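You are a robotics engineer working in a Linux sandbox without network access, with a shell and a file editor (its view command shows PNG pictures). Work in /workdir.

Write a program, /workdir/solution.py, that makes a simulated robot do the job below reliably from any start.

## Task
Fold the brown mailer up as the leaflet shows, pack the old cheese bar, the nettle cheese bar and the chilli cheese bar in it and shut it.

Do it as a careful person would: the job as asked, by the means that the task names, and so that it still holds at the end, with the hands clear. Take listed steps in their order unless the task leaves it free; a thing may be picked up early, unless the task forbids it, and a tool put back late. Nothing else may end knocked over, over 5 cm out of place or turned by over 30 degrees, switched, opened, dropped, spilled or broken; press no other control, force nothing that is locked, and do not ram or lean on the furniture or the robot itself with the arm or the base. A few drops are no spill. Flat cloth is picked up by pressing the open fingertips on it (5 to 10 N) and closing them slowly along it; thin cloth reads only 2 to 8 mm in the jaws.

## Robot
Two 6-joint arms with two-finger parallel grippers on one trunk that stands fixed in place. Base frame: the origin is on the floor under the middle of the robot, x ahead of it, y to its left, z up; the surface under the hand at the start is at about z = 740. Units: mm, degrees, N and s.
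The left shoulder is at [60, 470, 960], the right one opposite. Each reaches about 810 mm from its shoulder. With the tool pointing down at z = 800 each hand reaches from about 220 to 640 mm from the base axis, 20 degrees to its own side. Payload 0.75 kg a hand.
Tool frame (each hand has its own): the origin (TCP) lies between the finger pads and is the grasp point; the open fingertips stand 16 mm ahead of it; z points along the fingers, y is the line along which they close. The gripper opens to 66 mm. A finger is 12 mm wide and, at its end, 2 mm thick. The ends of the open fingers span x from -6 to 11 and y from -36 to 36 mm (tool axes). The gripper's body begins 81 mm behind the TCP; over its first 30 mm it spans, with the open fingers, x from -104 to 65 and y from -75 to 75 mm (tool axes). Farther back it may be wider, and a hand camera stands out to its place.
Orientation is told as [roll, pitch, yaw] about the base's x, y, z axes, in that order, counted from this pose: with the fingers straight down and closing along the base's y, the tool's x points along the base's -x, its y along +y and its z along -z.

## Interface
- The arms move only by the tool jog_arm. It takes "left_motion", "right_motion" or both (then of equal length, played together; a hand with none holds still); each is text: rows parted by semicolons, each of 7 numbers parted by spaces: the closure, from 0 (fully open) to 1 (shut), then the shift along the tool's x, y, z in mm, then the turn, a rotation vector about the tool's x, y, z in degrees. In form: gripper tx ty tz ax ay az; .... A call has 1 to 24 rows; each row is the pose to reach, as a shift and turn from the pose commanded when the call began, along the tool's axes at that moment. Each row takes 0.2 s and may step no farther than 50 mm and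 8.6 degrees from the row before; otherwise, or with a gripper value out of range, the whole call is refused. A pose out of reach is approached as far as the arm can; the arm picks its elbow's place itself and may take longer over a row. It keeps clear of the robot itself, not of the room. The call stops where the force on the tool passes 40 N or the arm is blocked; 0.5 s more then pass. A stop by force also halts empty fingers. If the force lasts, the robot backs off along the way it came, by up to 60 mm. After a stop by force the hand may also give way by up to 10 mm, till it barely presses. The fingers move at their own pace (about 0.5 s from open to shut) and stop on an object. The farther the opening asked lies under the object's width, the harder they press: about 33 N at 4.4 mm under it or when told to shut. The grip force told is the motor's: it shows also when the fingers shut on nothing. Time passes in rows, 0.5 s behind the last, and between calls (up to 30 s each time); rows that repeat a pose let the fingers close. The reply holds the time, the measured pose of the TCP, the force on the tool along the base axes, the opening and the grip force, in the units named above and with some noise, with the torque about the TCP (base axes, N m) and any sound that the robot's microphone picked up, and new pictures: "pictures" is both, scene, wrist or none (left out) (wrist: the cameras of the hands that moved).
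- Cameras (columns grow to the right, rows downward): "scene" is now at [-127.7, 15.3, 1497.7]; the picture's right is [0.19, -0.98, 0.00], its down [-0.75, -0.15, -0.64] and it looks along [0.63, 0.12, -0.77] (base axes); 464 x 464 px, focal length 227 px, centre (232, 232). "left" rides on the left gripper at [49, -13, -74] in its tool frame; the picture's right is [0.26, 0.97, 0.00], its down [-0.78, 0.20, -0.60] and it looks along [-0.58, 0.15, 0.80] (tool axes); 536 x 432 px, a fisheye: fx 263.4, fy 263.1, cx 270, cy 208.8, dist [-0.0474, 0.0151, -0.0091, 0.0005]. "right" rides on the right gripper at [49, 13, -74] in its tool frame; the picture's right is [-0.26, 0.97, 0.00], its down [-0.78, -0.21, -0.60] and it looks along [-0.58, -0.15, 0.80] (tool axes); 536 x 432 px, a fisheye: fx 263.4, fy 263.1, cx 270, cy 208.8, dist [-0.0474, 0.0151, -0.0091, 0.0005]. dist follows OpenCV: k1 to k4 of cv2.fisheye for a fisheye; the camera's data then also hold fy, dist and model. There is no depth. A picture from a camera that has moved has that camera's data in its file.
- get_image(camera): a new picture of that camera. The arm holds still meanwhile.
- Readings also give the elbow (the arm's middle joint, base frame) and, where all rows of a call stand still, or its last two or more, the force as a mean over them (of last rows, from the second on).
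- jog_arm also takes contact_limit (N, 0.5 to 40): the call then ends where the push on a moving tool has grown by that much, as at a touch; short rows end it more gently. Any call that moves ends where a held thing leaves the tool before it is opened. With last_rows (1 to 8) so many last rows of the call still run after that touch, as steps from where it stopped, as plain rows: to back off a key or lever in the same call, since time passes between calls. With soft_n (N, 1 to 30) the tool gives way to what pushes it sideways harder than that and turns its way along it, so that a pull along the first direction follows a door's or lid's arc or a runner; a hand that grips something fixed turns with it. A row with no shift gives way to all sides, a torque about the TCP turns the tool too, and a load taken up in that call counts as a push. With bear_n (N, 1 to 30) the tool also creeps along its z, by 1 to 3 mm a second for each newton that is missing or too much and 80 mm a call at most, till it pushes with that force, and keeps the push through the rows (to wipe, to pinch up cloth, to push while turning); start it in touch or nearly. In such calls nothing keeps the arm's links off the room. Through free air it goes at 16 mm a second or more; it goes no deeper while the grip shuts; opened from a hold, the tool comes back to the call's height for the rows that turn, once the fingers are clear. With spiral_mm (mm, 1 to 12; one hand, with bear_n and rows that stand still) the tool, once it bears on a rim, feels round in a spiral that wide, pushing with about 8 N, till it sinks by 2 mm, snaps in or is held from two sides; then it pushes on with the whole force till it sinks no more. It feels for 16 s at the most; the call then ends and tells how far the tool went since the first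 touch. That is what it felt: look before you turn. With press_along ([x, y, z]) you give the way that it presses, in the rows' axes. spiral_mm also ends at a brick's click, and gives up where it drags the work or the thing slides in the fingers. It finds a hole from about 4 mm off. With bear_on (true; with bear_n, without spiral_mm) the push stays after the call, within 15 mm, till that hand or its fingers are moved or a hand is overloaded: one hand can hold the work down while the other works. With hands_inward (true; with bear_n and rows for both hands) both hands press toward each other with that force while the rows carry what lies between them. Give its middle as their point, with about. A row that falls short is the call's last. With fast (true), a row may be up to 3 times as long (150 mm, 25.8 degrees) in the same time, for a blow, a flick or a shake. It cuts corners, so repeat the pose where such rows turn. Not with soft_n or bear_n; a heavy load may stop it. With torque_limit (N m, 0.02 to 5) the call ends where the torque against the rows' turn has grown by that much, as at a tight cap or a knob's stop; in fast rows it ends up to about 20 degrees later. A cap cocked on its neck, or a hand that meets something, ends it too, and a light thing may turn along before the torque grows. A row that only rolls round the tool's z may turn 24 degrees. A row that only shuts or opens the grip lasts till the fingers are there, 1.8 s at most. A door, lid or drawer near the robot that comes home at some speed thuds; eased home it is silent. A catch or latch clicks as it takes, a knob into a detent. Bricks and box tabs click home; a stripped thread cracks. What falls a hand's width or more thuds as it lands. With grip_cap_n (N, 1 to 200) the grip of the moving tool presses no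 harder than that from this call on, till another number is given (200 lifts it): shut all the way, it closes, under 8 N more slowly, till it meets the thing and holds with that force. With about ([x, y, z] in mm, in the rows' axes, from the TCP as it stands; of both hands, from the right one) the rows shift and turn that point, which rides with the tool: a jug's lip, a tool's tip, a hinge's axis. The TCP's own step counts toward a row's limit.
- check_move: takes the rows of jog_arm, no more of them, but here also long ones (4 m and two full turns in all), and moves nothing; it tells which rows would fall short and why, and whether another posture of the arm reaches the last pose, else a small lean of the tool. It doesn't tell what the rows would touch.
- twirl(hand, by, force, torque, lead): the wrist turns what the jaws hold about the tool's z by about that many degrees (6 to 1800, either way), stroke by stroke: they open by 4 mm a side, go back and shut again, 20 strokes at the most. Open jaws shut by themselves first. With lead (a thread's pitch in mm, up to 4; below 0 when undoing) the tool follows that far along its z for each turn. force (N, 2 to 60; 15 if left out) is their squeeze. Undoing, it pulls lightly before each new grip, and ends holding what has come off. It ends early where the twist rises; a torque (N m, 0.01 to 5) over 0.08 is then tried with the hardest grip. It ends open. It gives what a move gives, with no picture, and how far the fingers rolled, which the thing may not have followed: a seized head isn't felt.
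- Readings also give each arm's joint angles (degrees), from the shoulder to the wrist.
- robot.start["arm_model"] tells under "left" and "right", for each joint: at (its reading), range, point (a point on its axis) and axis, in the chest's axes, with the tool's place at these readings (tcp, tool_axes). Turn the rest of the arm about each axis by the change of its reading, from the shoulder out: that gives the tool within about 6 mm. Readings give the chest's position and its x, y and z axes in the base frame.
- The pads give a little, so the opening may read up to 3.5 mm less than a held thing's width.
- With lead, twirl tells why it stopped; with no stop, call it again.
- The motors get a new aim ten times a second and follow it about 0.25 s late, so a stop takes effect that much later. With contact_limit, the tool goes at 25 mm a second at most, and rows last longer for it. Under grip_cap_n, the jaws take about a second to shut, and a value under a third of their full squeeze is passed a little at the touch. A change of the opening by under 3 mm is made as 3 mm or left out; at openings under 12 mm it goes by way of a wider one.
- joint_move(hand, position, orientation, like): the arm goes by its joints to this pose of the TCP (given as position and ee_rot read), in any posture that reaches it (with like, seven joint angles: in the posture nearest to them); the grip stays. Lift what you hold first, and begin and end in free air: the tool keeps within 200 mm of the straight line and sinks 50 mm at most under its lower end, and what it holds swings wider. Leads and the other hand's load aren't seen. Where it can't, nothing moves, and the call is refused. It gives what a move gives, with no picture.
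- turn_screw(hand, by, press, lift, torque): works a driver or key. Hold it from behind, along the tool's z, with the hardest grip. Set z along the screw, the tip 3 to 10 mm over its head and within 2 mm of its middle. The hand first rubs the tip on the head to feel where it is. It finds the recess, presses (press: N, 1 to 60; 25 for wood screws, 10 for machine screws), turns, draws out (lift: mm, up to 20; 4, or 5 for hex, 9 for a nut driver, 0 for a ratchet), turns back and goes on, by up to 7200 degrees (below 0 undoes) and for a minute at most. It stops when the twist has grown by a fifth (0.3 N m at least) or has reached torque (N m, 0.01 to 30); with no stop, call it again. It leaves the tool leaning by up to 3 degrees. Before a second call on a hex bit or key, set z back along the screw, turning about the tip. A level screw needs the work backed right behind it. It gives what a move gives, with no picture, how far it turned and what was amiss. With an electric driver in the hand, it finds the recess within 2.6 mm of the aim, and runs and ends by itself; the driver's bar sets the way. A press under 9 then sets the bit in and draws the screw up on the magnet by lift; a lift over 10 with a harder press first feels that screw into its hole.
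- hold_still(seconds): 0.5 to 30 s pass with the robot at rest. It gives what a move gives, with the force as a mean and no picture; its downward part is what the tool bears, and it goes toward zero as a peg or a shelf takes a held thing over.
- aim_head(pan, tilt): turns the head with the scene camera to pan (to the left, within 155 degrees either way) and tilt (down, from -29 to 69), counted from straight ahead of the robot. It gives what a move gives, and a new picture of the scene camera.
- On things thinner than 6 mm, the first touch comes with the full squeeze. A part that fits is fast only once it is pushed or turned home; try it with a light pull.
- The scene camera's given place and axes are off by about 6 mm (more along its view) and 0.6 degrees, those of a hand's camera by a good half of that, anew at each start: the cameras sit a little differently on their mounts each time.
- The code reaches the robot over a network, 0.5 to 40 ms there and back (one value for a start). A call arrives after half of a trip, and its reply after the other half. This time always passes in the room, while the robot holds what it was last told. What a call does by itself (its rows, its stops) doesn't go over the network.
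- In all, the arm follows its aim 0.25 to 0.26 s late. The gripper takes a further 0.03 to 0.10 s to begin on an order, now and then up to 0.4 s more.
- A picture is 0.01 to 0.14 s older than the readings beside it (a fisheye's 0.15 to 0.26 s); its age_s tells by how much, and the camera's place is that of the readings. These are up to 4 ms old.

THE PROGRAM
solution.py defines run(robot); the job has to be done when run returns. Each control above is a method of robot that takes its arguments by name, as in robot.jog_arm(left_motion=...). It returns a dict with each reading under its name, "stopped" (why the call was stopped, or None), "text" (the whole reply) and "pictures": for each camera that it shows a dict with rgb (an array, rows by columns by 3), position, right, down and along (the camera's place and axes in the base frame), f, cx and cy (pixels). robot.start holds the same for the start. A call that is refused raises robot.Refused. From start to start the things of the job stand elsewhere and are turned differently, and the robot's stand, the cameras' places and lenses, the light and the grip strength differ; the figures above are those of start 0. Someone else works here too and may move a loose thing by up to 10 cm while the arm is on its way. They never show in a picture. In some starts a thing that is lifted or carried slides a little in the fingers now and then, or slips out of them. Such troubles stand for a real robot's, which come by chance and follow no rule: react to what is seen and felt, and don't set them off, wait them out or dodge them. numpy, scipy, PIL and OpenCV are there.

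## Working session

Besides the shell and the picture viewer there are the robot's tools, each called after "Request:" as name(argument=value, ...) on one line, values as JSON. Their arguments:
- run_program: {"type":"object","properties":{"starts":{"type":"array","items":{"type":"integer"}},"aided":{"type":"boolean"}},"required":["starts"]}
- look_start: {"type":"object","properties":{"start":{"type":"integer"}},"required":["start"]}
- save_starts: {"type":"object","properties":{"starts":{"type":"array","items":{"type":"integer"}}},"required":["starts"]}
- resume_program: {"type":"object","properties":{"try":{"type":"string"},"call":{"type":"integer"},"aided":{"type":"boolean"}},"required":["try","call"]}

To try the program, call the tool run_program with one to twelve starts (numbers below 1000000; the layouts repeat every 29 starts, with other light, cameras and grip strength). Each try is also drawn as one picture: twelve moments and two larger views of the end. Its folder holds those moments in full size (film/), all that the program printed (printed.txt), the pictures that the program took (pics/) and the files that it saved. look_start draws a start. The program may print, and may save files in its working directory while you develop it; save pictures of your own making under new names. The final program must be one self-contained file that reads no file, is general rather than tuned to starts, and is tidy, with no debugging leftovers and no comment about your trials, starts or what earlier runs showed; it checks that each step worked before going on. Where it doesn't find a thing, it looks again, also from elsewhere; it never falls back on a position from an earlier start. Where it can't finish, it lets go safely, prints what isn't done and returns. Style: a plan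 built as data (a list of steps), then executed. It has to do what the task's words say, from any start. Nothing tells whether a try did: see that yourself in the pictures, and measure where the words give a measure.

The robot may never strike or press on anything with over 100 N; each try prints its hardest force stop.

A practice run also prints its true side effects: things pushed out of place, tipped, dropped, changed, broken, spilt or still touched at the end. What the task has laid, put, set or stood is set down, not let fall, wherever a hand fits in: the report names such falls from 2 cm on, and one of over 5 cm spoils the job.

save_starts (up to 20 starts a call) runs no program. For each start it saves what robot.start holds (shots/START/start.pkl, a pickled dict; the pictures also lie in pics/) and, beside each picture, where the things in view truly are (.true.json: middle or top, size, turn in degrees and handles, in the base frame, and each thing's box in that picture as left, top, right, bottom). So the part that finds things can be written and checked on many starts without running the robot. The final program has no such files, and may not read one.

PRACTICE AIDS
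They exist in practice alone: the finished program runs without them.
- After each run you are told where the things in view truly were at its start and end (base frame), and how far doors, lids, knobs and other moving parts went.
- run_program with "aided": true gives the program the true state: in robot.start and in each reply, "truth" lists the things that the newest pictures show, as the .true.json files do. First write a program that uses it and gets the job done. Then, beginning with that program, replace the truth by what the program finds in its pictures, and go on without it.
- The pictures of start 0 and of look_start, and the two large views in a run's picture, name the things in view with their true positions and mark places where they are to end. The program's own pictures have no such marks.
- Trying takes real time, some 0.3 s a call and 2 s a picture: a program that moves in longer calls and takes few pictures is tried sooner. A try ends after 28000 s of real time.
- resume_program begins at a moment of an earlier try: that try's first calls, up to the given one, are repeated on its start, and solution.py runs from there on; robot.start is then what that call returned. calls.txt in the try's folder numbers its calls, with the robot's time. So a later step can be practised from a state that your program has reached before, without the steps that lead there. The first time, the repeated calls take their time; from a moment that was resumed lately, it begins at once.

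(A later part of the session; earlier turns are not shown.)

```bash
cd /workdir && ls . src && wc -l src/*
```

```text
.:
arm0.py
b.sh
build.sh
caldata.py
clr.py
dry.py
e1.py
kin.py
mont.py
pics
runs
shots
showlog.py
solution.py
src
start0
t1.py
t_cal.py
t_cal2.py
t_cal3.py
t_fing.py
t_k.py
t_k2.py
t_k3.py
t_lay.py
t_outline.py
t_tips.py
t_track.py
tmp
vfit.py
vis.py

src:
a_geom.py
b_motion.py
c_model.py
dev.py
e_fold.py
x1.py
x2.py
  123 src/a_geom.py
  229 src/b_motion.py
   65 src/c_model.py
   43 src/dev.py
  203 src/e_fold.py
    7 src/x1.py
   21 src/x2.py
  691 total
```

```bash
cd /workdir && cat src/a_geom.py src/b_motion.py
```

```text
"""Fold a flat mailer blank into a box, pack three cheese bars in it and shut it.

Units are mm, degrees, N and s.  The mailer's frame has its origin on the table under the middle of
the floor panel, X toward the lid and Y to the left.  Steps are written for the left hand ("near")
working on the left side with the right hand ("far") helping, and are mirrored for the other side.
"""
from dataclasses import dataclass, field

import cv2
import numpy as np
from scipy.ndimage import map_coordinates
from scipy.optimize import least_squares
from scipy.spatial.transform import Rotation


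class Trouble(Exception):
    """A step did not go as it should."""


# ---------------------------------------------------------------- geometry

def vec(*values):
    return np.array(values, float)


def unit(v):
    return np.asarray(v, float) / np.linalg.norm(v)


def cos(angle):
    return np.cos(np.radians(angle))


def sin(angle):
    return np.sin(np.radians(angle))


def wrap(angle, period=360):
    return (angle + period / 2) % period - period / 2


def rot(x, y, z):
    """The matrix of a rotation vector."""
    return cv2.Rodrigues(np.radians(vec(x, y, z)))[0]


def rotvec(matrix):
    return Rotation.from_matrix(matrix).as_rotvec(degrees=True)


def aimed(z, x):
    """Tool axes with the fingers along z and the tool's x as near to x as it can be."""
    z = unit(z)
    x = unit(x - z * np.dot(x, z))
    return np.column_stack([x, np.cross(z, x), z])


DOWN = np.diag([-1.0, 1.0, -1.0])


def leaning(toward, by, yaw=0):
    """Tool axes: pointing down and yawed, then with the wrist leant toward an azimuth."""
    return rot(-by * sin(toward), by * cos(toward), 0) @ rot(0, 0, yaw) @ DOWN


# ---------------------------------------------------------------- arm kinematics

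SHOULDER = {1: vec(60, 470, 960), -1: vec(60, -470, 960)}
UPPER_ARM, FOREARM, HAND, ELBOW_BEND = 305.85, 300.0, 199.7, 11.227
JOINT_LOW = vec(-175, -104, -1, 2, -175, -105, -175)
JOINT_HIGH = vec(175, 70, 1, 178, 175, 126, 175)
JOINT_STIFFNESS = vec(70, 255, np.inf, 235, 85, 88, 12)     # N m per radian
JOINT_PLAY = vec(0.14, 0.63, 0, 0.45, 0.3, 0.3, 0.2)        # how far friction holds a joint back


def chain(side, q):
    """The TCP, the tool's axes, and each joint's axis and a point on it."""
    turret = rot(0, 0, -side * q[0])
    elbow = SHOULDER[side] + UPPER_ARM * (turret @ rot(0, q[1] + ELBOW_BEND, 0))[:, 2]
    forearm = turret @ rot(0, q[1] + q[3], 0)
    wrist = elbow + FOREARM * forearm[:, 2]
    rolled = forearm @ rot(0, 0, -side * q[4])
    tool = rolled @ rot(0, q[5], 0) @ rot(0, 0, -side * q[6])
    axes = np.array([-side * turret[:, 2], turret[:, 1], np.zeros(3), turret[:, 1],
                     -side * forearm[:, 2], rolled[:, 1], -side * tool[:, 2]])
    points = np.array([SHOULDER[side]] * 3 + [elbow] + [wrist] * 3)
    return wrist + HAND * tool[:, 2], tool, axes, points


def postures(side, tcp, tool):
    """Both sets of joint angles for a pose (wrist bent either way); none if it is out of reach."""
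    span = tcp - HAND * tool[:, 2] - SHOULDER[side]
    length = np.linalg.norm(span)
    if length > UPPER_ARM + FOREARM - 0.5:
        return []
    turret = np.degrees(np.arctan2(span[1], span[0]))
    elbow = np.degrees(np.arccos((length ** 2 - UPPER_ARM ** 2 - FOREARM ** 2) / (2 * UPPER_ARM * FOREARM)))
    lift = np.degrees(np.arctan2(np.hypot(*span[:2]), span[2])
                      - np.arccos((UPPER_ARM ** 2 + length ** 2 - FOREARM ** 2) / (2 * UPPER_ARM * length)))
    forearm = rot(0, 0, turret) @ rot(0, lift + elbow, 0)
    a, b, c = Rotation.from_matrix(forearm.T @ tool).as_euler('ZYZ', degrees=True)
    arm = [-side * turret, lift - ELBOW_BEND, 0, elbow + ELBOW_BEND]
    return [vec(*arm, -side * a, b, -side * c), vec(*arm, wrap(180 - side * a), -b, wrap(180 - side * c))]


def nearest(options, q):
    return min(options, key=lambda option: np.abs(wrap(option - q)).sum())


def room(q):
    """How far the joints stay from their limits."""
    return np.delete(np.minimum(q - JOINT_LOW, JOINT_HIGH - q), 2).min()


def deflection(side, q, tip, push):
    """How far the joints give under the arm's weight and while the fingertip pushes with a force."""
    tcp, tool, axes, points = chain(side, q)
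    drop = np.cross(axes, tcp - points)[:, 2] / 1000
    weight = vec(0, 0.15, 0, 0.35, 0, 0, 0) - vec(0, 1.9, 0, 0, 3.5, 1.3, 0) * drop
    torque = np.cross(axes, tcp + tool @ tip - points) @ push / 1000
    return weight - np.degrees(torque / JOINT_STIFFNESS)


# ---------------------------------------------------------------- moving the hands

TABLE = 740.0
OPEN = 66.0
ROW_TIME = 0.2
ASIDE = (12, -22, 0, 135)   # shoulder and elbow angles at which the wrist has room to turn over


def fingertip(finger, gap):
    """The end of the finger on the tool's +y or -y side (0: between them), in tool axes."""
    return vec(4.5, finger * gap / 2, 16)


@dataclass
class Way:
    """A way point of one fingertip.  What is left out stays as it is."""
    at: object = None       # where the fingertip goes
    by: object = None       # or how far it shifts
    turn: object = None     # the tool's axes
    finger: object = None   # which fingertip is meant
    gap: object = None      # the opening of the fingers
    grip: object = None     # the opening asked for, where a held thing keeps them from it
    push: object = None     # the force that the fingertip is to exert
    place: object = None    # the frame's place, where the mailer is being slid along
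    speed: float = 80.0
    time: float = ROW_TIME


@dataclass
class Aim:
    """What a hand is trying to do, in base axes."""
    tcp: np.ndarray
    tool: np.ndarray
    finger: int = 0
    gap: float = OPEN
    grip: float = OPEN
    push: np.ndarray = field(default_factory=lambda: np.zeros(3))

    @property
    def tip(self):
        return self.tcp + self.tool @ fingertip(self.finger, self.gap)


class Hand:
    """One arm, with what is known of its errors."""

    def __init__(self, name, reply):
        self.name = name
        self.side = 1 if name == 'left' else -1
        self.errors = np.zeros(17)
        self.settle(reply)

    def true_pose(self, q, errors=None):
        """Where the tool really is at these joint readings."""
        e = self.errors if errors is None else errors
        tcp, tool = chain(self.side, q + np.insert(e[6:12], 2, 0))[:2]
        base, shoulder = rot(*e[3:6]), SHOULDER[self.side]
        return shoulder + e[:3] + base @ (tcp + tool @ e[12:15] - shoulder), base @ tool @ rot(*e[15:17], 0)

    def readings_for(self, tcp, tool):
        """The joint readings at which the tool really has this pose."""
        e = self.errors
        base, shoulder = rot(*e[3:6]), SHOULDER[self.side]
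        tool = base.T @ tool @ rot(*e[15:17], 0).T
        tcp = shoulder + base.T @ (tcp - e[:3] - shoulder) - tool @ e[12:15]
        return [wrap(q - np.insert(e[6:12], 2, 0)) for q in postures(self.side, tcp, tool)]

    def joints(self, reply):
        """The joint readings of a reply, made exact with the finer reading of the pose."""
        rough = vec(*reply[self.name + '_joint angles'])
        tool = Rotation.from_euler('xyz', reply[self.name + '_ee_rot'], degrees=True).as_matrix() @ DOWN
        exact = nearest(postures(self.side, vec(*reply[self.name + '_position']), tool) or [rough], rough)
        return exact if np.abs(exact - rough).max() < 1 else rough

    def settle(self, reply):
        """Take the measured pose as the commanded one, as the robot does after a stop."""
        self.q = self.joints(reply)
        self.slack = np.zeros(7)
        self.command = chain(self.side, self.q)[:2]
        gap = float(np.clip(reply[self.name + '_opening'], 0, OPEN))
        self.aim = Aim(*self.true_pose(self.q), gap=gap, grip=gap)

    def follow(self, aim):
        """The pose to command next so that the soft arm ends up where it is aimed."""
        options = self.readings_for(aim.tcp, aim.tool)
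        if not options:
            raise Trouble(f'the {self.name} hand cannot reach')
        q = nearest(options, self.q)
        if room(q) < 0 or np.abs(q - self.q).max() > 120:
            raise Trouble(f'the {self.name} arm would meet a joint limit')
        self.slack = np.clip(self.slack + (q - self.q) / 0.1, -1, 1)
        self.q, self.aim = q, aim
        give = deflection(self.side, q, fingertip(aim.finger, aim.gap), aim.push)
        return chain(self.side, q - give + JOINT_PLAY * self.slack)[:2]


class Rig:
    """Both hands, moved in a frame on the table that may be mirrored."""

    def __init__(self, robot):
        self.robot = robot
        self.reply = robot.start
        self.hands = {1: Hand('left', self.reply), -1: Hand('right', self.reply)}
        self.sounds = []
        self.use((0, 0, 0), 1)

    def use(self, place, side):
        """Work in the frame at (x, y, yaw), with the hand of that side as the near one."""
        self.side = side
        self.mirror = np.diag([1.0, side, 1.0])
        self.origin, self.axes = self.frame(place)
        self.near, self.far = self.hands[side], self.hands[-side]

    def frame(self, place):
        return vec(place[0], place[1], TABLE), rot(0, 0, place[2]) @ self.mirror

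    def target(self, aim, way):
        """The aim that a way point sets, coming from the given one."""
        origin, axes = (self.origin, self.axes) if way.place is None else self.frame(way.place)
        finger = aim.finger if way.finger is None else way.finger * self.side
        tool = aim.tool if way.turn is None else axes @ way.turn @ self.mirror
        gap = aim.gap if way.gap is None else way.gap
        grip = way.grip if way.grip is not None else aim.grip if way.gap is None else gap
        push = aim.push if way.push is None else axes @ way.push
        tip = aim.tcp + aim.tool @ fingertip(finger, aim.gap) if way.at is None else origin + axes @ way.at
        if way.by is not None:
            tip = tip + axes @ way.by
        return Aim(tip - tool @ fingertip(finger, gap), tool, finger, gap, grip, push)

    def path(self, aim, ways):
        """The aims, one a row, that lead through the way points."""
        aims = []
        for way in ways:
            end = self.target(aim, way)
            start = aim.tcp + aim.tool @ fingertip(end.finger, aim.gap)
            turn = rotvec(aim.tool.T @ end.tool)
            time = max(way.time, np.linalg.norm(turn) / 33,
                       np.linalg.norm(end.tip - start) / way.speed + np.linalg.norm(end.push - aim.push) / 60)
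            for t in np.linspace(0, 1, int(np.ceil(time / ROW_TIME - 1e-6)) + 1)[1:]:
                tool = aim.tool @ rot(*turn * t)
                gap = aim.gap + t * (end.gap - aim.gap)
                tcp = start + t * (end.tip - start) - tool @ fingertip(end.finger, gap)
                aims.append(Aim(tcp, tool, end.finger, gap, aim.grip + t * (end.grip - aim.grip),
                                aim.push + t * (end.push - aim.push)))
            aim = end
        return aims

    def hear(self, reply):
        self.reply = reply
        if reply.get('sound'):
            self.sounds.append(str(reply['sound']))
        return reply

    def move(self, near=(), far=(), **options):
        """Take the hands through their way points at the same time."""
        paths = {hand: self.path(hand.aim, ways) for hand, ways in ((self.near, near), (self.far, far)) if ways}
        count = max(map(len, paths.values()))
        rows = {hand: [(aim.grip, *hand.follow(aim)) for aim in aims + aims[-1:] * (count - len(aims))]
                for hand, aims in paths.items()}
        for first in range(0, count, 24):
            motions = {}
            for hand in rows:
                tcp, tool = hand.command
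                part = rows[hand][first:first + 24]
                numbers = [(1 - grip / OPEN, *tool.T @ (p - tcp), *rotvec(tool.T @ r)) for grip, p, r in part]
                motions[hand.name + '_motion'] = ';'.join(' '.join(f'{x:.3f}' for x in row) for row in numbers)
                hand.command = part[-1][1:]
            if self.hear(self.robot.jog_arm(**motions, **options))['stopped']:
                for hand in rows:
                    hand.settle(self.reply)
                raise Trouble(self.reply['stopped'])

    def jump(self, hand, way, then=()):
        """Go through free air by the joints, in the posture that best suits the way points to come."""
        aim = self.target(hand.aim, way)
        aim.gap, aim.grip, aim.push = hand.aim.gap, hand.aim.grip, np.zeros(3)
        q = self.posture(hand, [aim] + self.path(aim, then))
        if q is None:
            raise Trouble(f'the {hand.name} hand cannot reach')
        if q[5] * hand.q[5] < 0 and np.abs(q - hand.q).max() > 20:
            self.swing(hand, vec(*ASIDE, (q[4] + hand.q[4]) / 2, np.sign(q[5]) * 8, (q[6] + hand.q[6]) / 2))
        self.swing(hand, q)
        hand.aim = aim

    def swing(self, hand, q, splits=3):
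        """Go straight to these joint readings, in shorter legs if the robot asks for that."""
        goal = q - deflection(hand.side, q, np.zeros(3), np.zeros(3))
        tcp, tool = chain(hand.side, goal)[:2]
        angles = Rotation.from_matrix(tool @ DOWN).as_euler('xyz', degrees=True)
        try:
            self.hear(self.robot.joint_move(hand=hand.name, position=tcp.tolist(), orientation=angles.tolist(),
                                            like=goal.tolist()))
        except self.robot.Refused as refusal:
            if not splits:
                raise Trouble(f'the {hand.name} arm found no way: {refusal}')
            self.swing(hand, (hand.q + q) / 2, splits - 1)
            return self.swing(hand, q, splits - 1)
        if self.reply['stopped']:
            hand.settle(self.reply)
            raise Trouble(self.reply['stopped'])
        hand.q, hand.command, hand.slack = q, (tcp, tool), np.zeros(7)
        hand.aim = Aim(*hand.true_pose(q), gap=hand.aim.gap, grip=hand.aim.grip)

    @staticmethod
    def posture(hand, aims):
        """Joint readings for the first aim from which all of them can be followed, or None."""
        options = [hand.readings_for(aim.tcp, aim.tool) for aim in aims]
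        if not all(options):
            return None
        for start in options[0]:
            track = [start]
            for choice in options[1:]:
                track.append(track[-1] + wrap(nearest(choice, track[-1]) - track[-1]))
            if min(map(room, track)) > 3:
                return start
        return None

    def wait(self, seconds):
        self.hear(self.robot.hold_still(seconds=seconds))

    def opening(self, hand):
        return self.reply[hand.name + '_opening']

    def tip(self, hand):
        """Where the fingertip that is being moved has got to."""
        tcp, tool = hand.true_pose(hand.joints(self.reply))
        return self.axes.T @ (tcp + tool @ fingertip(hand.aim.finger, self.opening(hand)) - self.origin)
```

```bash
cd /workdir && cat src/c_model.py src/e_fold.py src/dev.py src/x1.py b.sh
```

```text
# ---------------------------------------------------------------- the mailer

CARD = 3.0
WALL_X, LID_X, TUCK_X = 59.0, 118.2, 232.7
EAR_Y, OUTER_Y, TOP_Y, INNER_Y, WING_Y = 100.0, 103.3, 162.3, 169.1, 92.0


@dataclass
class Panel:
    parent: object
    hinge: np.ndarray       # a point of the crease in the flat blank
    axis: np.ndarray        # folding up turns the panel about this
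    outline: np.ndarray     # corners in the flat blank


def build_panels():
    """The panels of the blank by name; those of one side are named (part, side)."""
    def panel(parent, x, y, axis, outline):
        return Panel(parent, vec(x, y, CARD / 2), vec(*axis), np.array(outline, float))

    def both_halves(half):
        return half + [(x, -y) for x, y in reversed(half)]

    ear = [(62.5, 100), (117, 100), (115, 130), (101, 156), (67, 156), (63, 152)]
    wing = [(122, 92), (227.4, 92), (209.5, 142), (170, 142), (160, 137), (150, 131), (141, 124), (133, 116.5),
            (127, 108.5), (123.5, 101)]
    tuck = [(TUCK_X, 87.5), (266, 87.5), (273.5, 86), (280, 82), (284, 75.5), (285.5, 68)]
    panels = {
        'floor': panel(None, 0, 0, (0, 0, 0), both_halves([(-WALL_X, OUTER_Y), (WALL_X, OUTER_Y)])),
        'front': panel('floor', -WALL_X, 0, (0, 1, 0), both_halves([(-WALL_X, EAR_Y), (-119, EAR_Y), (-119, 12), (-109, 4)])),
        'back': panel('floor', WALL_X, 0, (0, -1, 0), both_halves([(WALL_X, EAR_Y), (LID_X, EAR_Y)])),
        'lid': panel('back', LID_X, 0, (0, -1, 0), both_halves([(LID_X, WING_Y), (TUCK_X, WING_Y)])),
        'tuck': panel('lid', TUCK_X, 0, (0, -1, 0), both_halves(tuck)),
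    }
    for side in (1, -1):
        for name, parent, y, outline in (
                ('front ear', 'front', EAR_Y, [(-x, y) for x, y in ear]),
                ('back ear', 'back', EAR_Y, ear),
                ('wing', 'lid', WING_Y, wing),
                ('outer', 'floor', OUTER_Y, [(-61, OUTER_Y), (61, OUTER_Y), (61, TOP_Y), (-61, TOP_Y)]),
                ('top', ('outer', side), TOP_Y, [(-58, TOP_Y), (58, TOP_Y), (58, INNER_Y), (-58, INNER_Y)]),
                ('inner', ('top', side), INNER_Y, [(-58, INNER_Y), (58, INNER_Y), (54.5, 227.6), (-54.5, 227.6)])):
            panels[name, side] = panel(parent, 0, side * y, (side, 0, 0), [(x, side * y) for x, y in outline])
    return panels


PANELS = build_panels()


def folded(angles):
    """For each panel the rotation and shift that take it from the flat blank to its folded place."""
    poses = {None: (np.eye(3), np.zeros(3))}
    for name, panel in PANELS.items():
        turn, shift = poses[panel.parent]
        bend = rot(*panel.axis * angles.get(name, 0))
        poses[name] = (turn @ bend, shift + turn @ (panel.hinge - bend @ panel.hinge))
    return poses


def on(name, angles, x, y, z=CARD / 2):
    """Where a point of the flat blank is when the creases have these angles."""
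    turn, shift = folded(angles)[name]
    return turn @ vec(x, y, z) + shift


# ---------------------------------------------------------------- folding

def ready(rig, hand, turn, then=(), x=-30):
    """Turn a hand the way it is needed, out on its own side where there is room for that."""
    rig.jump(hand, Way(at=(x, 270 if hand is rig.near else -270, 120), turn=turn, finger=0), then)


def hold_floor(rig, x=-8, y=-38, turn=leaning(-110, 16, 180), gap=0, force=24):
    """Bring the far hand over the floor panel, and return the way points that press on it."""
    spot = vec(x, y, CARD)
    ready(rig, rig.far, rot(0, 0, -25) @ turn)
    return [Way(at=spot + (-12, -30, 90), turn=turn, gap=gap, speed=150), Way(at=spot + (0, 0, 9), speed=120), Way(at=spot, speed=25),
            Way(push=(0, 0, -force))]


def let_floor_go():
    return [Way(push=(0, 0, 0)), Way(by=(0, -4, 15)), Way(by=(-12, -26, 75), speed=150),
            Way(at=(-30, -270, 120), speed=150)]


def pinch_up(rig, crease, toward, yaw, length, angle, grip=13):
    """Bend a flat flap up a little: one finger presses by its crease, the other takes its edge along."""
    spot = vec(*crease, CARD) - 3.5 * vec(cos(toward), sin(toward), 0)
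    finger = -1 if cos(yaw + 90 - toward) > 0 else 1
    level, tipped = leaning(toward, 2, yaw), leaning(toward, -angle, yaw)
    ready(rig, rig.near, level, [Way(at=spot, turn=tipped, finger=finger)])
    rig.move([Way(at=spot + (0, 0, 75), finger=finger, gap=OPEN, speed=150)])
    for _ in range(3):
        rig.move([Way(at=spot + (0, 0, 25), turn=level, speed=120), Way(at=spot + (0, 0, 6)), Way(at=spot, speed=20),
                  Way(push=(0, 0, -11 - grip), time=0.4)])
        rig.move([Way(gap=length + 1, grip=length - 9), Way()], grip_cap_n=grip)
        say(rig, 'pinch')
        rig.move([Way(turn=tipped, time=angle / 9)])
        held = rig.opening(rig.near) > length - 7
        if held:
            rig.wait(4)
        say(rig, 'lifted')
        rig.move([Way(gap=OPEN, push=(0, 0, -6), time=0.4), Way(push=(0, 0, 0), time=0.4), Way(by=(0, 0, 25))], grip_cap_n=200)
        if held:
            return
    raise Trouble('a flap would not come up')


def ear_grip(wall, ear, slant):
    """Tool axes with the pads flat on the left back ear and the fingers slanting toward its lower edge."""
    turn = folded({'back': wall, ('back ear', 1): ear})['back ear', 1][0]
    return turn @ aimed(vec(-sin(slant), -cos(slant), 0), vec(-cos(slant), sin(slant), 0))


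def on_ear(wall, ear, z=CARD / 2):
    return on(('back ear', 1), {'back': wall, ('back ear', 1): ear}, 87, 126, z)


def slide(rig, start, goal):
    """Drag the flat blank over the table with a fingertip on each back ear."""
    ways = {}
    for hand, sign in ((rig.near, 1), (rig.far, -1)):
        spot, turn = vec(85, sign * 120, CARD), leaning(sign * 115, 25, sign * 30)
        (origin, axes), (new_origin, new_axes) = rig.frame(start), rig.frame(goal)
        shift = axes.T @ (new_origin + new_axes @ spot - origin) - spot
        push = 8 * shift / max(np.linalg.norm(shift), 10) + (0, 0, -13)
        rig.jump(hand, Way(at=spot + (0, sign * 20, 70), turn=turn, finger=0))
        ways[sign] = [Way(at=spot + (0, 0, 8), gap=0, time=0.8), Way(at=spot, time=0.4), Way(push=(0, 0, -13), time=0.4),
                      Way(push=push), Way(at=spot, turn=turn, place=goal, time=0.6 + np.abs(goal - start).max() / 50),
                      Way(time=0.4), Way(push=(0, 0, 0), time=0.6), Way(by=(0, sign * 30, 70), gap=OPEN, time=0.6)]
    rig.move(ways[1], ways[-1])
    say(rig, 'slid')


def raise_back(rig, goal):
    slant = 40

    def roll(wall, ear, press, **more):
        return Way(at=on_ear(wall, ear), turn=ear_grip(wall, ear, slant), finger=0, push=(0, 0, -press), **more)

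    pinch_up(rig, (87, EAR_Y), 90, 0, 55, 34, grip=8)
    rig.move([Way(by=(0, 60, 80), speed=150)])
    scoop = [Way(at=(94, 114, 4), speed=50), Way(at=on_ear(0, 48, -0.5), turn=ear_grip(0, 48, slant))]
    up = [roll(25, 36, 0), roll(50, 12, 2), roll(72, -12, 3), roll(76, -5, 2)]
    rig.jump(rig.near, Way(at=(96, 175, 60), turn=ear_grip(0, 40, 0), finger=1), scoop + up + [roll(140, -6, 0, place=goal)])
    rig.move([Way(at=(96, 168, 12)), Way(at=(96, 162, 4), speed=40)], hold_floor(rig, -20, 0, leaning(-90, 30, 90), 36))
    rig.move(scoop + [Way(gap=CARD, grip=0, time=1.2), Way(time=0.2)])
    say(rig, 'clamped')
    rig.move(up)
    say(rig, 'up')
    drag = unit(rig.axes.T @ vec(*goal[:2] - rig.origin[:2], 0)) * 9 + (0, 0, -11)
    rig.move([Way(time=0.6), roll(76, -5, 2, place=goal, time=2.4), Way(time=0.6)],
             [Way(push=drag, time=0.6), Way(at=(-20, 0, CARD), turn=leaning(-90, 30, 90), place=goal, time=2.4),
              Way(push=(0, 0, -10), time=0.6)])
    rig.use(goal, rig.side)
    say(rig, 'moved')
    rig.move(far=let_floor_go())
    say(rig, 'free')
    rig.move([roll(wall, -5, (wall - 100) / 10) for wall in (100, 120, 130, 140)])
    rig.wait(9)
    say(rig, 'dwell')
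    rig.move([roll(wall, -3, 0) for wall in (125, 110, 93)])
    say(rig, 'back')
    rig.move([Way(gap=30, time=1.0), Way(by=-60 * ear_grip(90, 0, slant)[:, 2]), Way(by=(0, 40, 50))], pictures='both')
    say(rig, 'off')


def raise_front(rig):
    def hook(wall, force=0, off=0):
        turn = rot(-min(25, wall / 3), 0, 0) @ leaning(180, 12, 90)
        edge = on('front', {'front': wall}, -119, 35, -off) + 10 * turn[:, 2]
        face = on('front', {'front': wall}, -WALL_X - 49, 35, -off)
        return Way(at=edge if wall < 75 else face, turn=turn, finger=1, gap=np.interp(wall, (75, 120), (OPEN, 45)),
                   push=force * vec(sin(wall), 0, cos(wall)) + (np.interp(wall, (12, 20, 45, 70), (0, 5, 5, 0)), 0, 0), speed=40)

    pinch_up(rig, (-WALL_X, 35), 180, 90, 60, 27)
    start = hook(12)
    rig.move([Way(at=start.at + (-12, 0, 25), turn=start.turn, finger=1)])
    rig.move([Way(at=(start.at[0] - 9, 35, 2.5), speed=40)], hold_floor(rig, 28, -36, leaning(-149, 22, 180), 0))
    say(rig, 'held', rig.far)
    rig.move([Way(at=(start.at[0], 35, 2.5), speed=25)] + [hook(wall, wall / 24) for wall in (20, 30, 45, 60)])
    say(rig, 'w60')
    rig.move([hook(wall, wall / 24) for wall in (74, 90, 105, 120, 135, 146)])
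    say(rig, 'over')
    rig.wait(9)
    say(rig, 'dwell')
    rig.move([hook(wall, (wall - 85) / 12) for wall in (130, 115, 100, 85)] + [hook(85, 0, 10)])
    say(rig, 'back')
    rig.move([Way(by=(-10, 20, 60)), Way(by=(0, 120, 30), speed=150)], let_floor_go(), pictures='both')
    say(rig, 'off')


EAR_POKES = {'back': ((98, 114), (48, 51), (91, 120), (26, 26), (43, 43)),
             'front': ((86, 70), (33, 31), (76, 76), (28, 28), (39, 39))}


def fold_ear(rig, wall, wall_angle, over=152):
    sign = 1 if wall == 'back' else -1

    def poke(ear, force=0):
        toward, lean, yaw, out, along = (np.interp(ear, (30, 150), pair) for pair in EAR_POKES[wall])
        angles = {wall: wall_angle, (wall + ear_, 1): ear}
        spot = on((wall + ear_, 1), angles, sign * (WALL_X + out), EAR_Y + along, -3)
        return Way(at=spot, turn=leaning(toward, lean, yaw), finger=0, gap=0, speed=60,
                   push=force * folded(angles)[wall + ear_, 1][0][:, 2])

    ear_ = ' ear'
    start = poke(-22)
    sweep = [poke(ear, ear / 70) for ear in np.linspace(0, over, 9)]
    ready(rig, rig.near, start.turn, sweep, x=start.at[0])
    rig.move([Way(at=start.at + (0, 40, 30), gap=0, speed=150), start] + sweep)
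    say(rig, 'over')
    rig.wait(8)
    rig.move([poke(ear) for ear in (130, 110, 90, 72)] + [Way(by=(0, 80, 75), speed=120)])
    say(rig, 'off')


def side_angles(outer, top, inner):
    return {('outer', 1): outer, ('top', 1): top, ('inner', 1): inner}


def roll_side(rig):
    x = -24

    def turn(lean, back):
        skew = np.interp(lean, (2, 10, 25, 55), (0, 8, 20, 8)) * (back is None)
        back = np.interp(lean, (18, 34), (18, 0)) if back is None else back
        return leaning(90, lean) @ rot(0, 0, -skew) @ rot(0, -back, 0)

    def hook(angles, lean, back, overlap, force=0, gap=0):
        slope = max(sum(angles), 117 - lean)
        edge = on(('inner', 1), side_angles(*angles), x + 12, 227.6, 0)
        return Way(at=edge - overlap * vec(0, cos(slope), sin(slope)) + 2 * vec(0, sin(slope), -cos(slope)),
                   turn=turn(lean, back), finger=-1, gap=gap, push=(0, -force, 0), speed=50)

    def straddle(angles, inner, outer):
        inside = on(('inner', 1), side_angles(*angles), x, INNER_Y + inner, -1)
        span = on(('outer', 1), side_angles(*angles), x, TOP_Y - outer, -1) - inside
        axes = turn(np.degrees(np.arctan2(-span[2], span[1])), None)
        return Way(at=inside, turn=axes, finger=-1, gap=min(OPEN, (span @ span) / (span @ axes[:, 1])), push=(0, 0, 0),
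                   speed=40, time=0.6)

    pinch_up(rig, (-5, INNER_Y), 90, 180, 58.5, 32)
    rig.move([Way(by=(0, 90, 70), speed=150)])
    start = hook((0, 0, 11), 48, 0, 9)
    curl = [hook((6, 1, 15), 48, 0, 10, 4), hook((14, 5, 28), 30, 0, 14, 3), hook((14, 10, 40), 5, 8, 18, 2),
            hook((10, 20, 55), -12, 18, 22, 1), hook((5, 35, 72), -18, 24, 24, 1), hook((2, 46, 84), -20, 26, 24, 1)]
    lift = [hook((4, 32, 62), 0, 15, 20), hook((8, 28, 54), 25, 0, 18), hook((30, 30, 55), 42, 0, 17), hook((55, 32, 56), 44, 0, 17, gap=30),
            hook((72, 34, 58), 40, 0, 17, gap=64)]
    rig.jump(rig.near, Way(at=start.at + (0, 40, 70), turn=start.turn, finger=0), curl + lift)
    rig.move([Way(at=start.at + (0, 14, 20), finger=-1, gap=0), Way(at=(*start.at[:2] + (0, 10), 3.5), speed=40)], hold_floor(rig))
    rig.move([Way(at=(*start.at[:2], 3.5), speed=25)])
    for way in curl:
        rig.move([way]); say(rig, 'c')
    rig.wait(7)
    say(rig, 'dwell')
    for way in lift:
        rig.move([way]); say(rig, 'l')
    for args in (((88, 38, 62), 42, 20), ((90, 48, 70), 41, 26), ((90, 62, 78), 40, 33), ((90, 76, 84), 39, 38), ((90, 86, 88), 38, 38)):
        rig.move([straddle(*args)]); say(rig, 's%d' % sum(args[0]))
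        if rig.tip(rig.near)[2] - straddle(*args).at[2] > 12:
            return
    rig.move([Way(at=(x, 99.9, 12), turn=turn(0, None), finger=0, gap=20, speed=30), Way(gap=9, grip=0, time=0.6), Way()])
    say(rig, 'shut')
    rig.move([Way(gap=24, time=0.6), Way(time=0.4)])
    say(rig, 'open')
    rig.move([Way(by=(-15, 0, 80)), Way(by=(0, 120, 30), speed=150)], let_floor_go(), pictures='both')
    say(rig, 'off')
# ---- development aids
import pickle, sys
np.set_printoptions(precision=1, suppress=True, linewidth=200)
TN={'front wall':'front','back wall':'back','lid':'lid','tuck':'tuck','tuck flap':'tuck','lid tuck':'tuck'}
for _s,_n in ((1,'left'),(-1,'right')):
    for _a,_b in (('front ear','front ear'),('back ear','back ear'),('lid wing','wing'),('outer wall','outer'),('wall top','top'),('inner wall','inner')): TN[_n+' '+_a]=(_b,_s)
def things(r):
    t=r.get('truth',[]); return t.get('things',[]) if isinstance(t,dict) else t
def short(k): return k[0] if isinstance(k,str) else 'LR'[k[1]<0]+''.join(w[0] for w in k[0].split())
def truth_state(r):
    place=None; ang={}
    for t in things(r):
        if t['name']=='brown mailer': place=(t['centre'][0],t['centre'][1],t['yaw']+90,t['centre'][2],t['tilt'])
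        elif 'now' in t: ang[TN.get(t['name'][13:],t['name'])]=t['now']
    return place,ang
def truth(r):
    p,a=truth_state(r)
    return ('M%d,%d y%d z%d t%d '%p if p else '')+' '.join(sorted('%s=%.0f'%(short(k),v) for k,v in a.items() if abs(v)>1.5))
SEEN={}
def say(rig,tag,hand=None):
    hand=hand or rig.near; want=rig.axes.T@(hand.aim.tip-rig.origin); I=lambda v:','.join('%.0f'%x for x in v)
    p,a=truth_state(rig.reply); new=[]
    if p and np.abs(vec(*p)-SEEN.get('M',0)).max()>1.4: SEEN['M']=vec(*p); new.append('M%d,%d y%d z%d t%d'%p)
    for k,v in a.items():
        if abs(v-SEEN.get(k,0))>1.4: SEEN[k]=v; new.append('%s=%.0f'%(short(k),v))
    print('%.0f'%rig.reply['time_s'],tag,I(want),'e'+I(rig.tip(hand)-want),'F'+I(rig.axes.T@rig.reply[hand.name+'_wrist_force']),'op%.0f'%rig.opening(hand),*sorted(new),*rig.sounds); rig.sounds.clear()
def load_cal(rig,start):
    for h in rig.hands.values():
        h.errors=np.array(CAL[start][h.name][:17]); h.settle(rig.reply)
def resync(rig,up=0):
    for h in rig.hands.values():
        rig.jump(h,Way(by=(0,0,up)))
CAL={0: {'left': [4.4, 2.643, 2.583, -0.138, 0.531, 0.221, -0.452, -0.331, 0.334, 1.763, 0.679, -0.225, -0.948, 0.254, 0.249, 0.119, 0.012, -0.875, 0.319, 6.774, -0.062, -0.026, -0.319], 'right': [-0.889, 0.668, 3.574, -0.301, 0.269, 0.252, 0.514, 0.008, 0.061, -1.721, -1.622, 1.266, -0.775, 0.254, -0.487, 0.071, 0.003, 3.469, 2.195, -1.043, 0.025, -0.082, 0.269]}, 19: {'left': [-1.367, -0.338, 2.196, -0.058, 0.414, 0.055, -0.112, 0.173, -0.43, 0.436, -0.444, 5.434, -0.72, 0.261, -0.512, 0.133, 0.18, 0.148, -1.1, -1.126, 0.008, 0.157, -0.114], 'right': [8.313, -1.715, 2.891, -0.13, 1.053, -0.004, -0.009, -0.804, -0.114, 0.097, 2.141, -0.525, -0.991, 0.021, 0.122, -0.025, -0.344, -1.521, 2.411, -4.498, -0.034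, -0.108, 0.086]}}
for _s in CAL.values():
    for _v in _s.values(): _v[2]-=3
np.set_printoptions(suppress=True)
def begin(robot,start,side=1,place=None,angles=None):
    rig=Rig(robot); load_cal(rig,start)
    if place is None:
        place=truth_state(robot.start)[0][:3]
    rig.use(place,side); rig.place=vec(*place)
    if robot.start.get('fake'): FAKE.place=place; FAKE.angles=angles or {}
    return rig
EXPECT={}
def run(robot):
    rig=begin(robot,19,side=-1,place=(370,13,-5),angles={'back':86,'front':86,('back ear',1):88,('front ear',1):94,('back ear',-1):88,('front ear',-1):94})
    if not robot.start.get('fake'): resync(rig)
    else:
        rig.jump(rig.near,Way(at=(-25,197,100),turn=leaning(90,28,90))); rig.jump(rig.far,Way(at=(-30,-270,120),turn=leaning(-90,30,90))); say(rig,'x')
    roll_side(rig)
#!/bin/bash
# b.sh exp.py -> solution.py
cd /workdir/src; cat a_geom.py b_motion.py c_model.py $(ls d_*.py e_*.py 2>/dev/null) dev.py "$@" > ../solution.py
```

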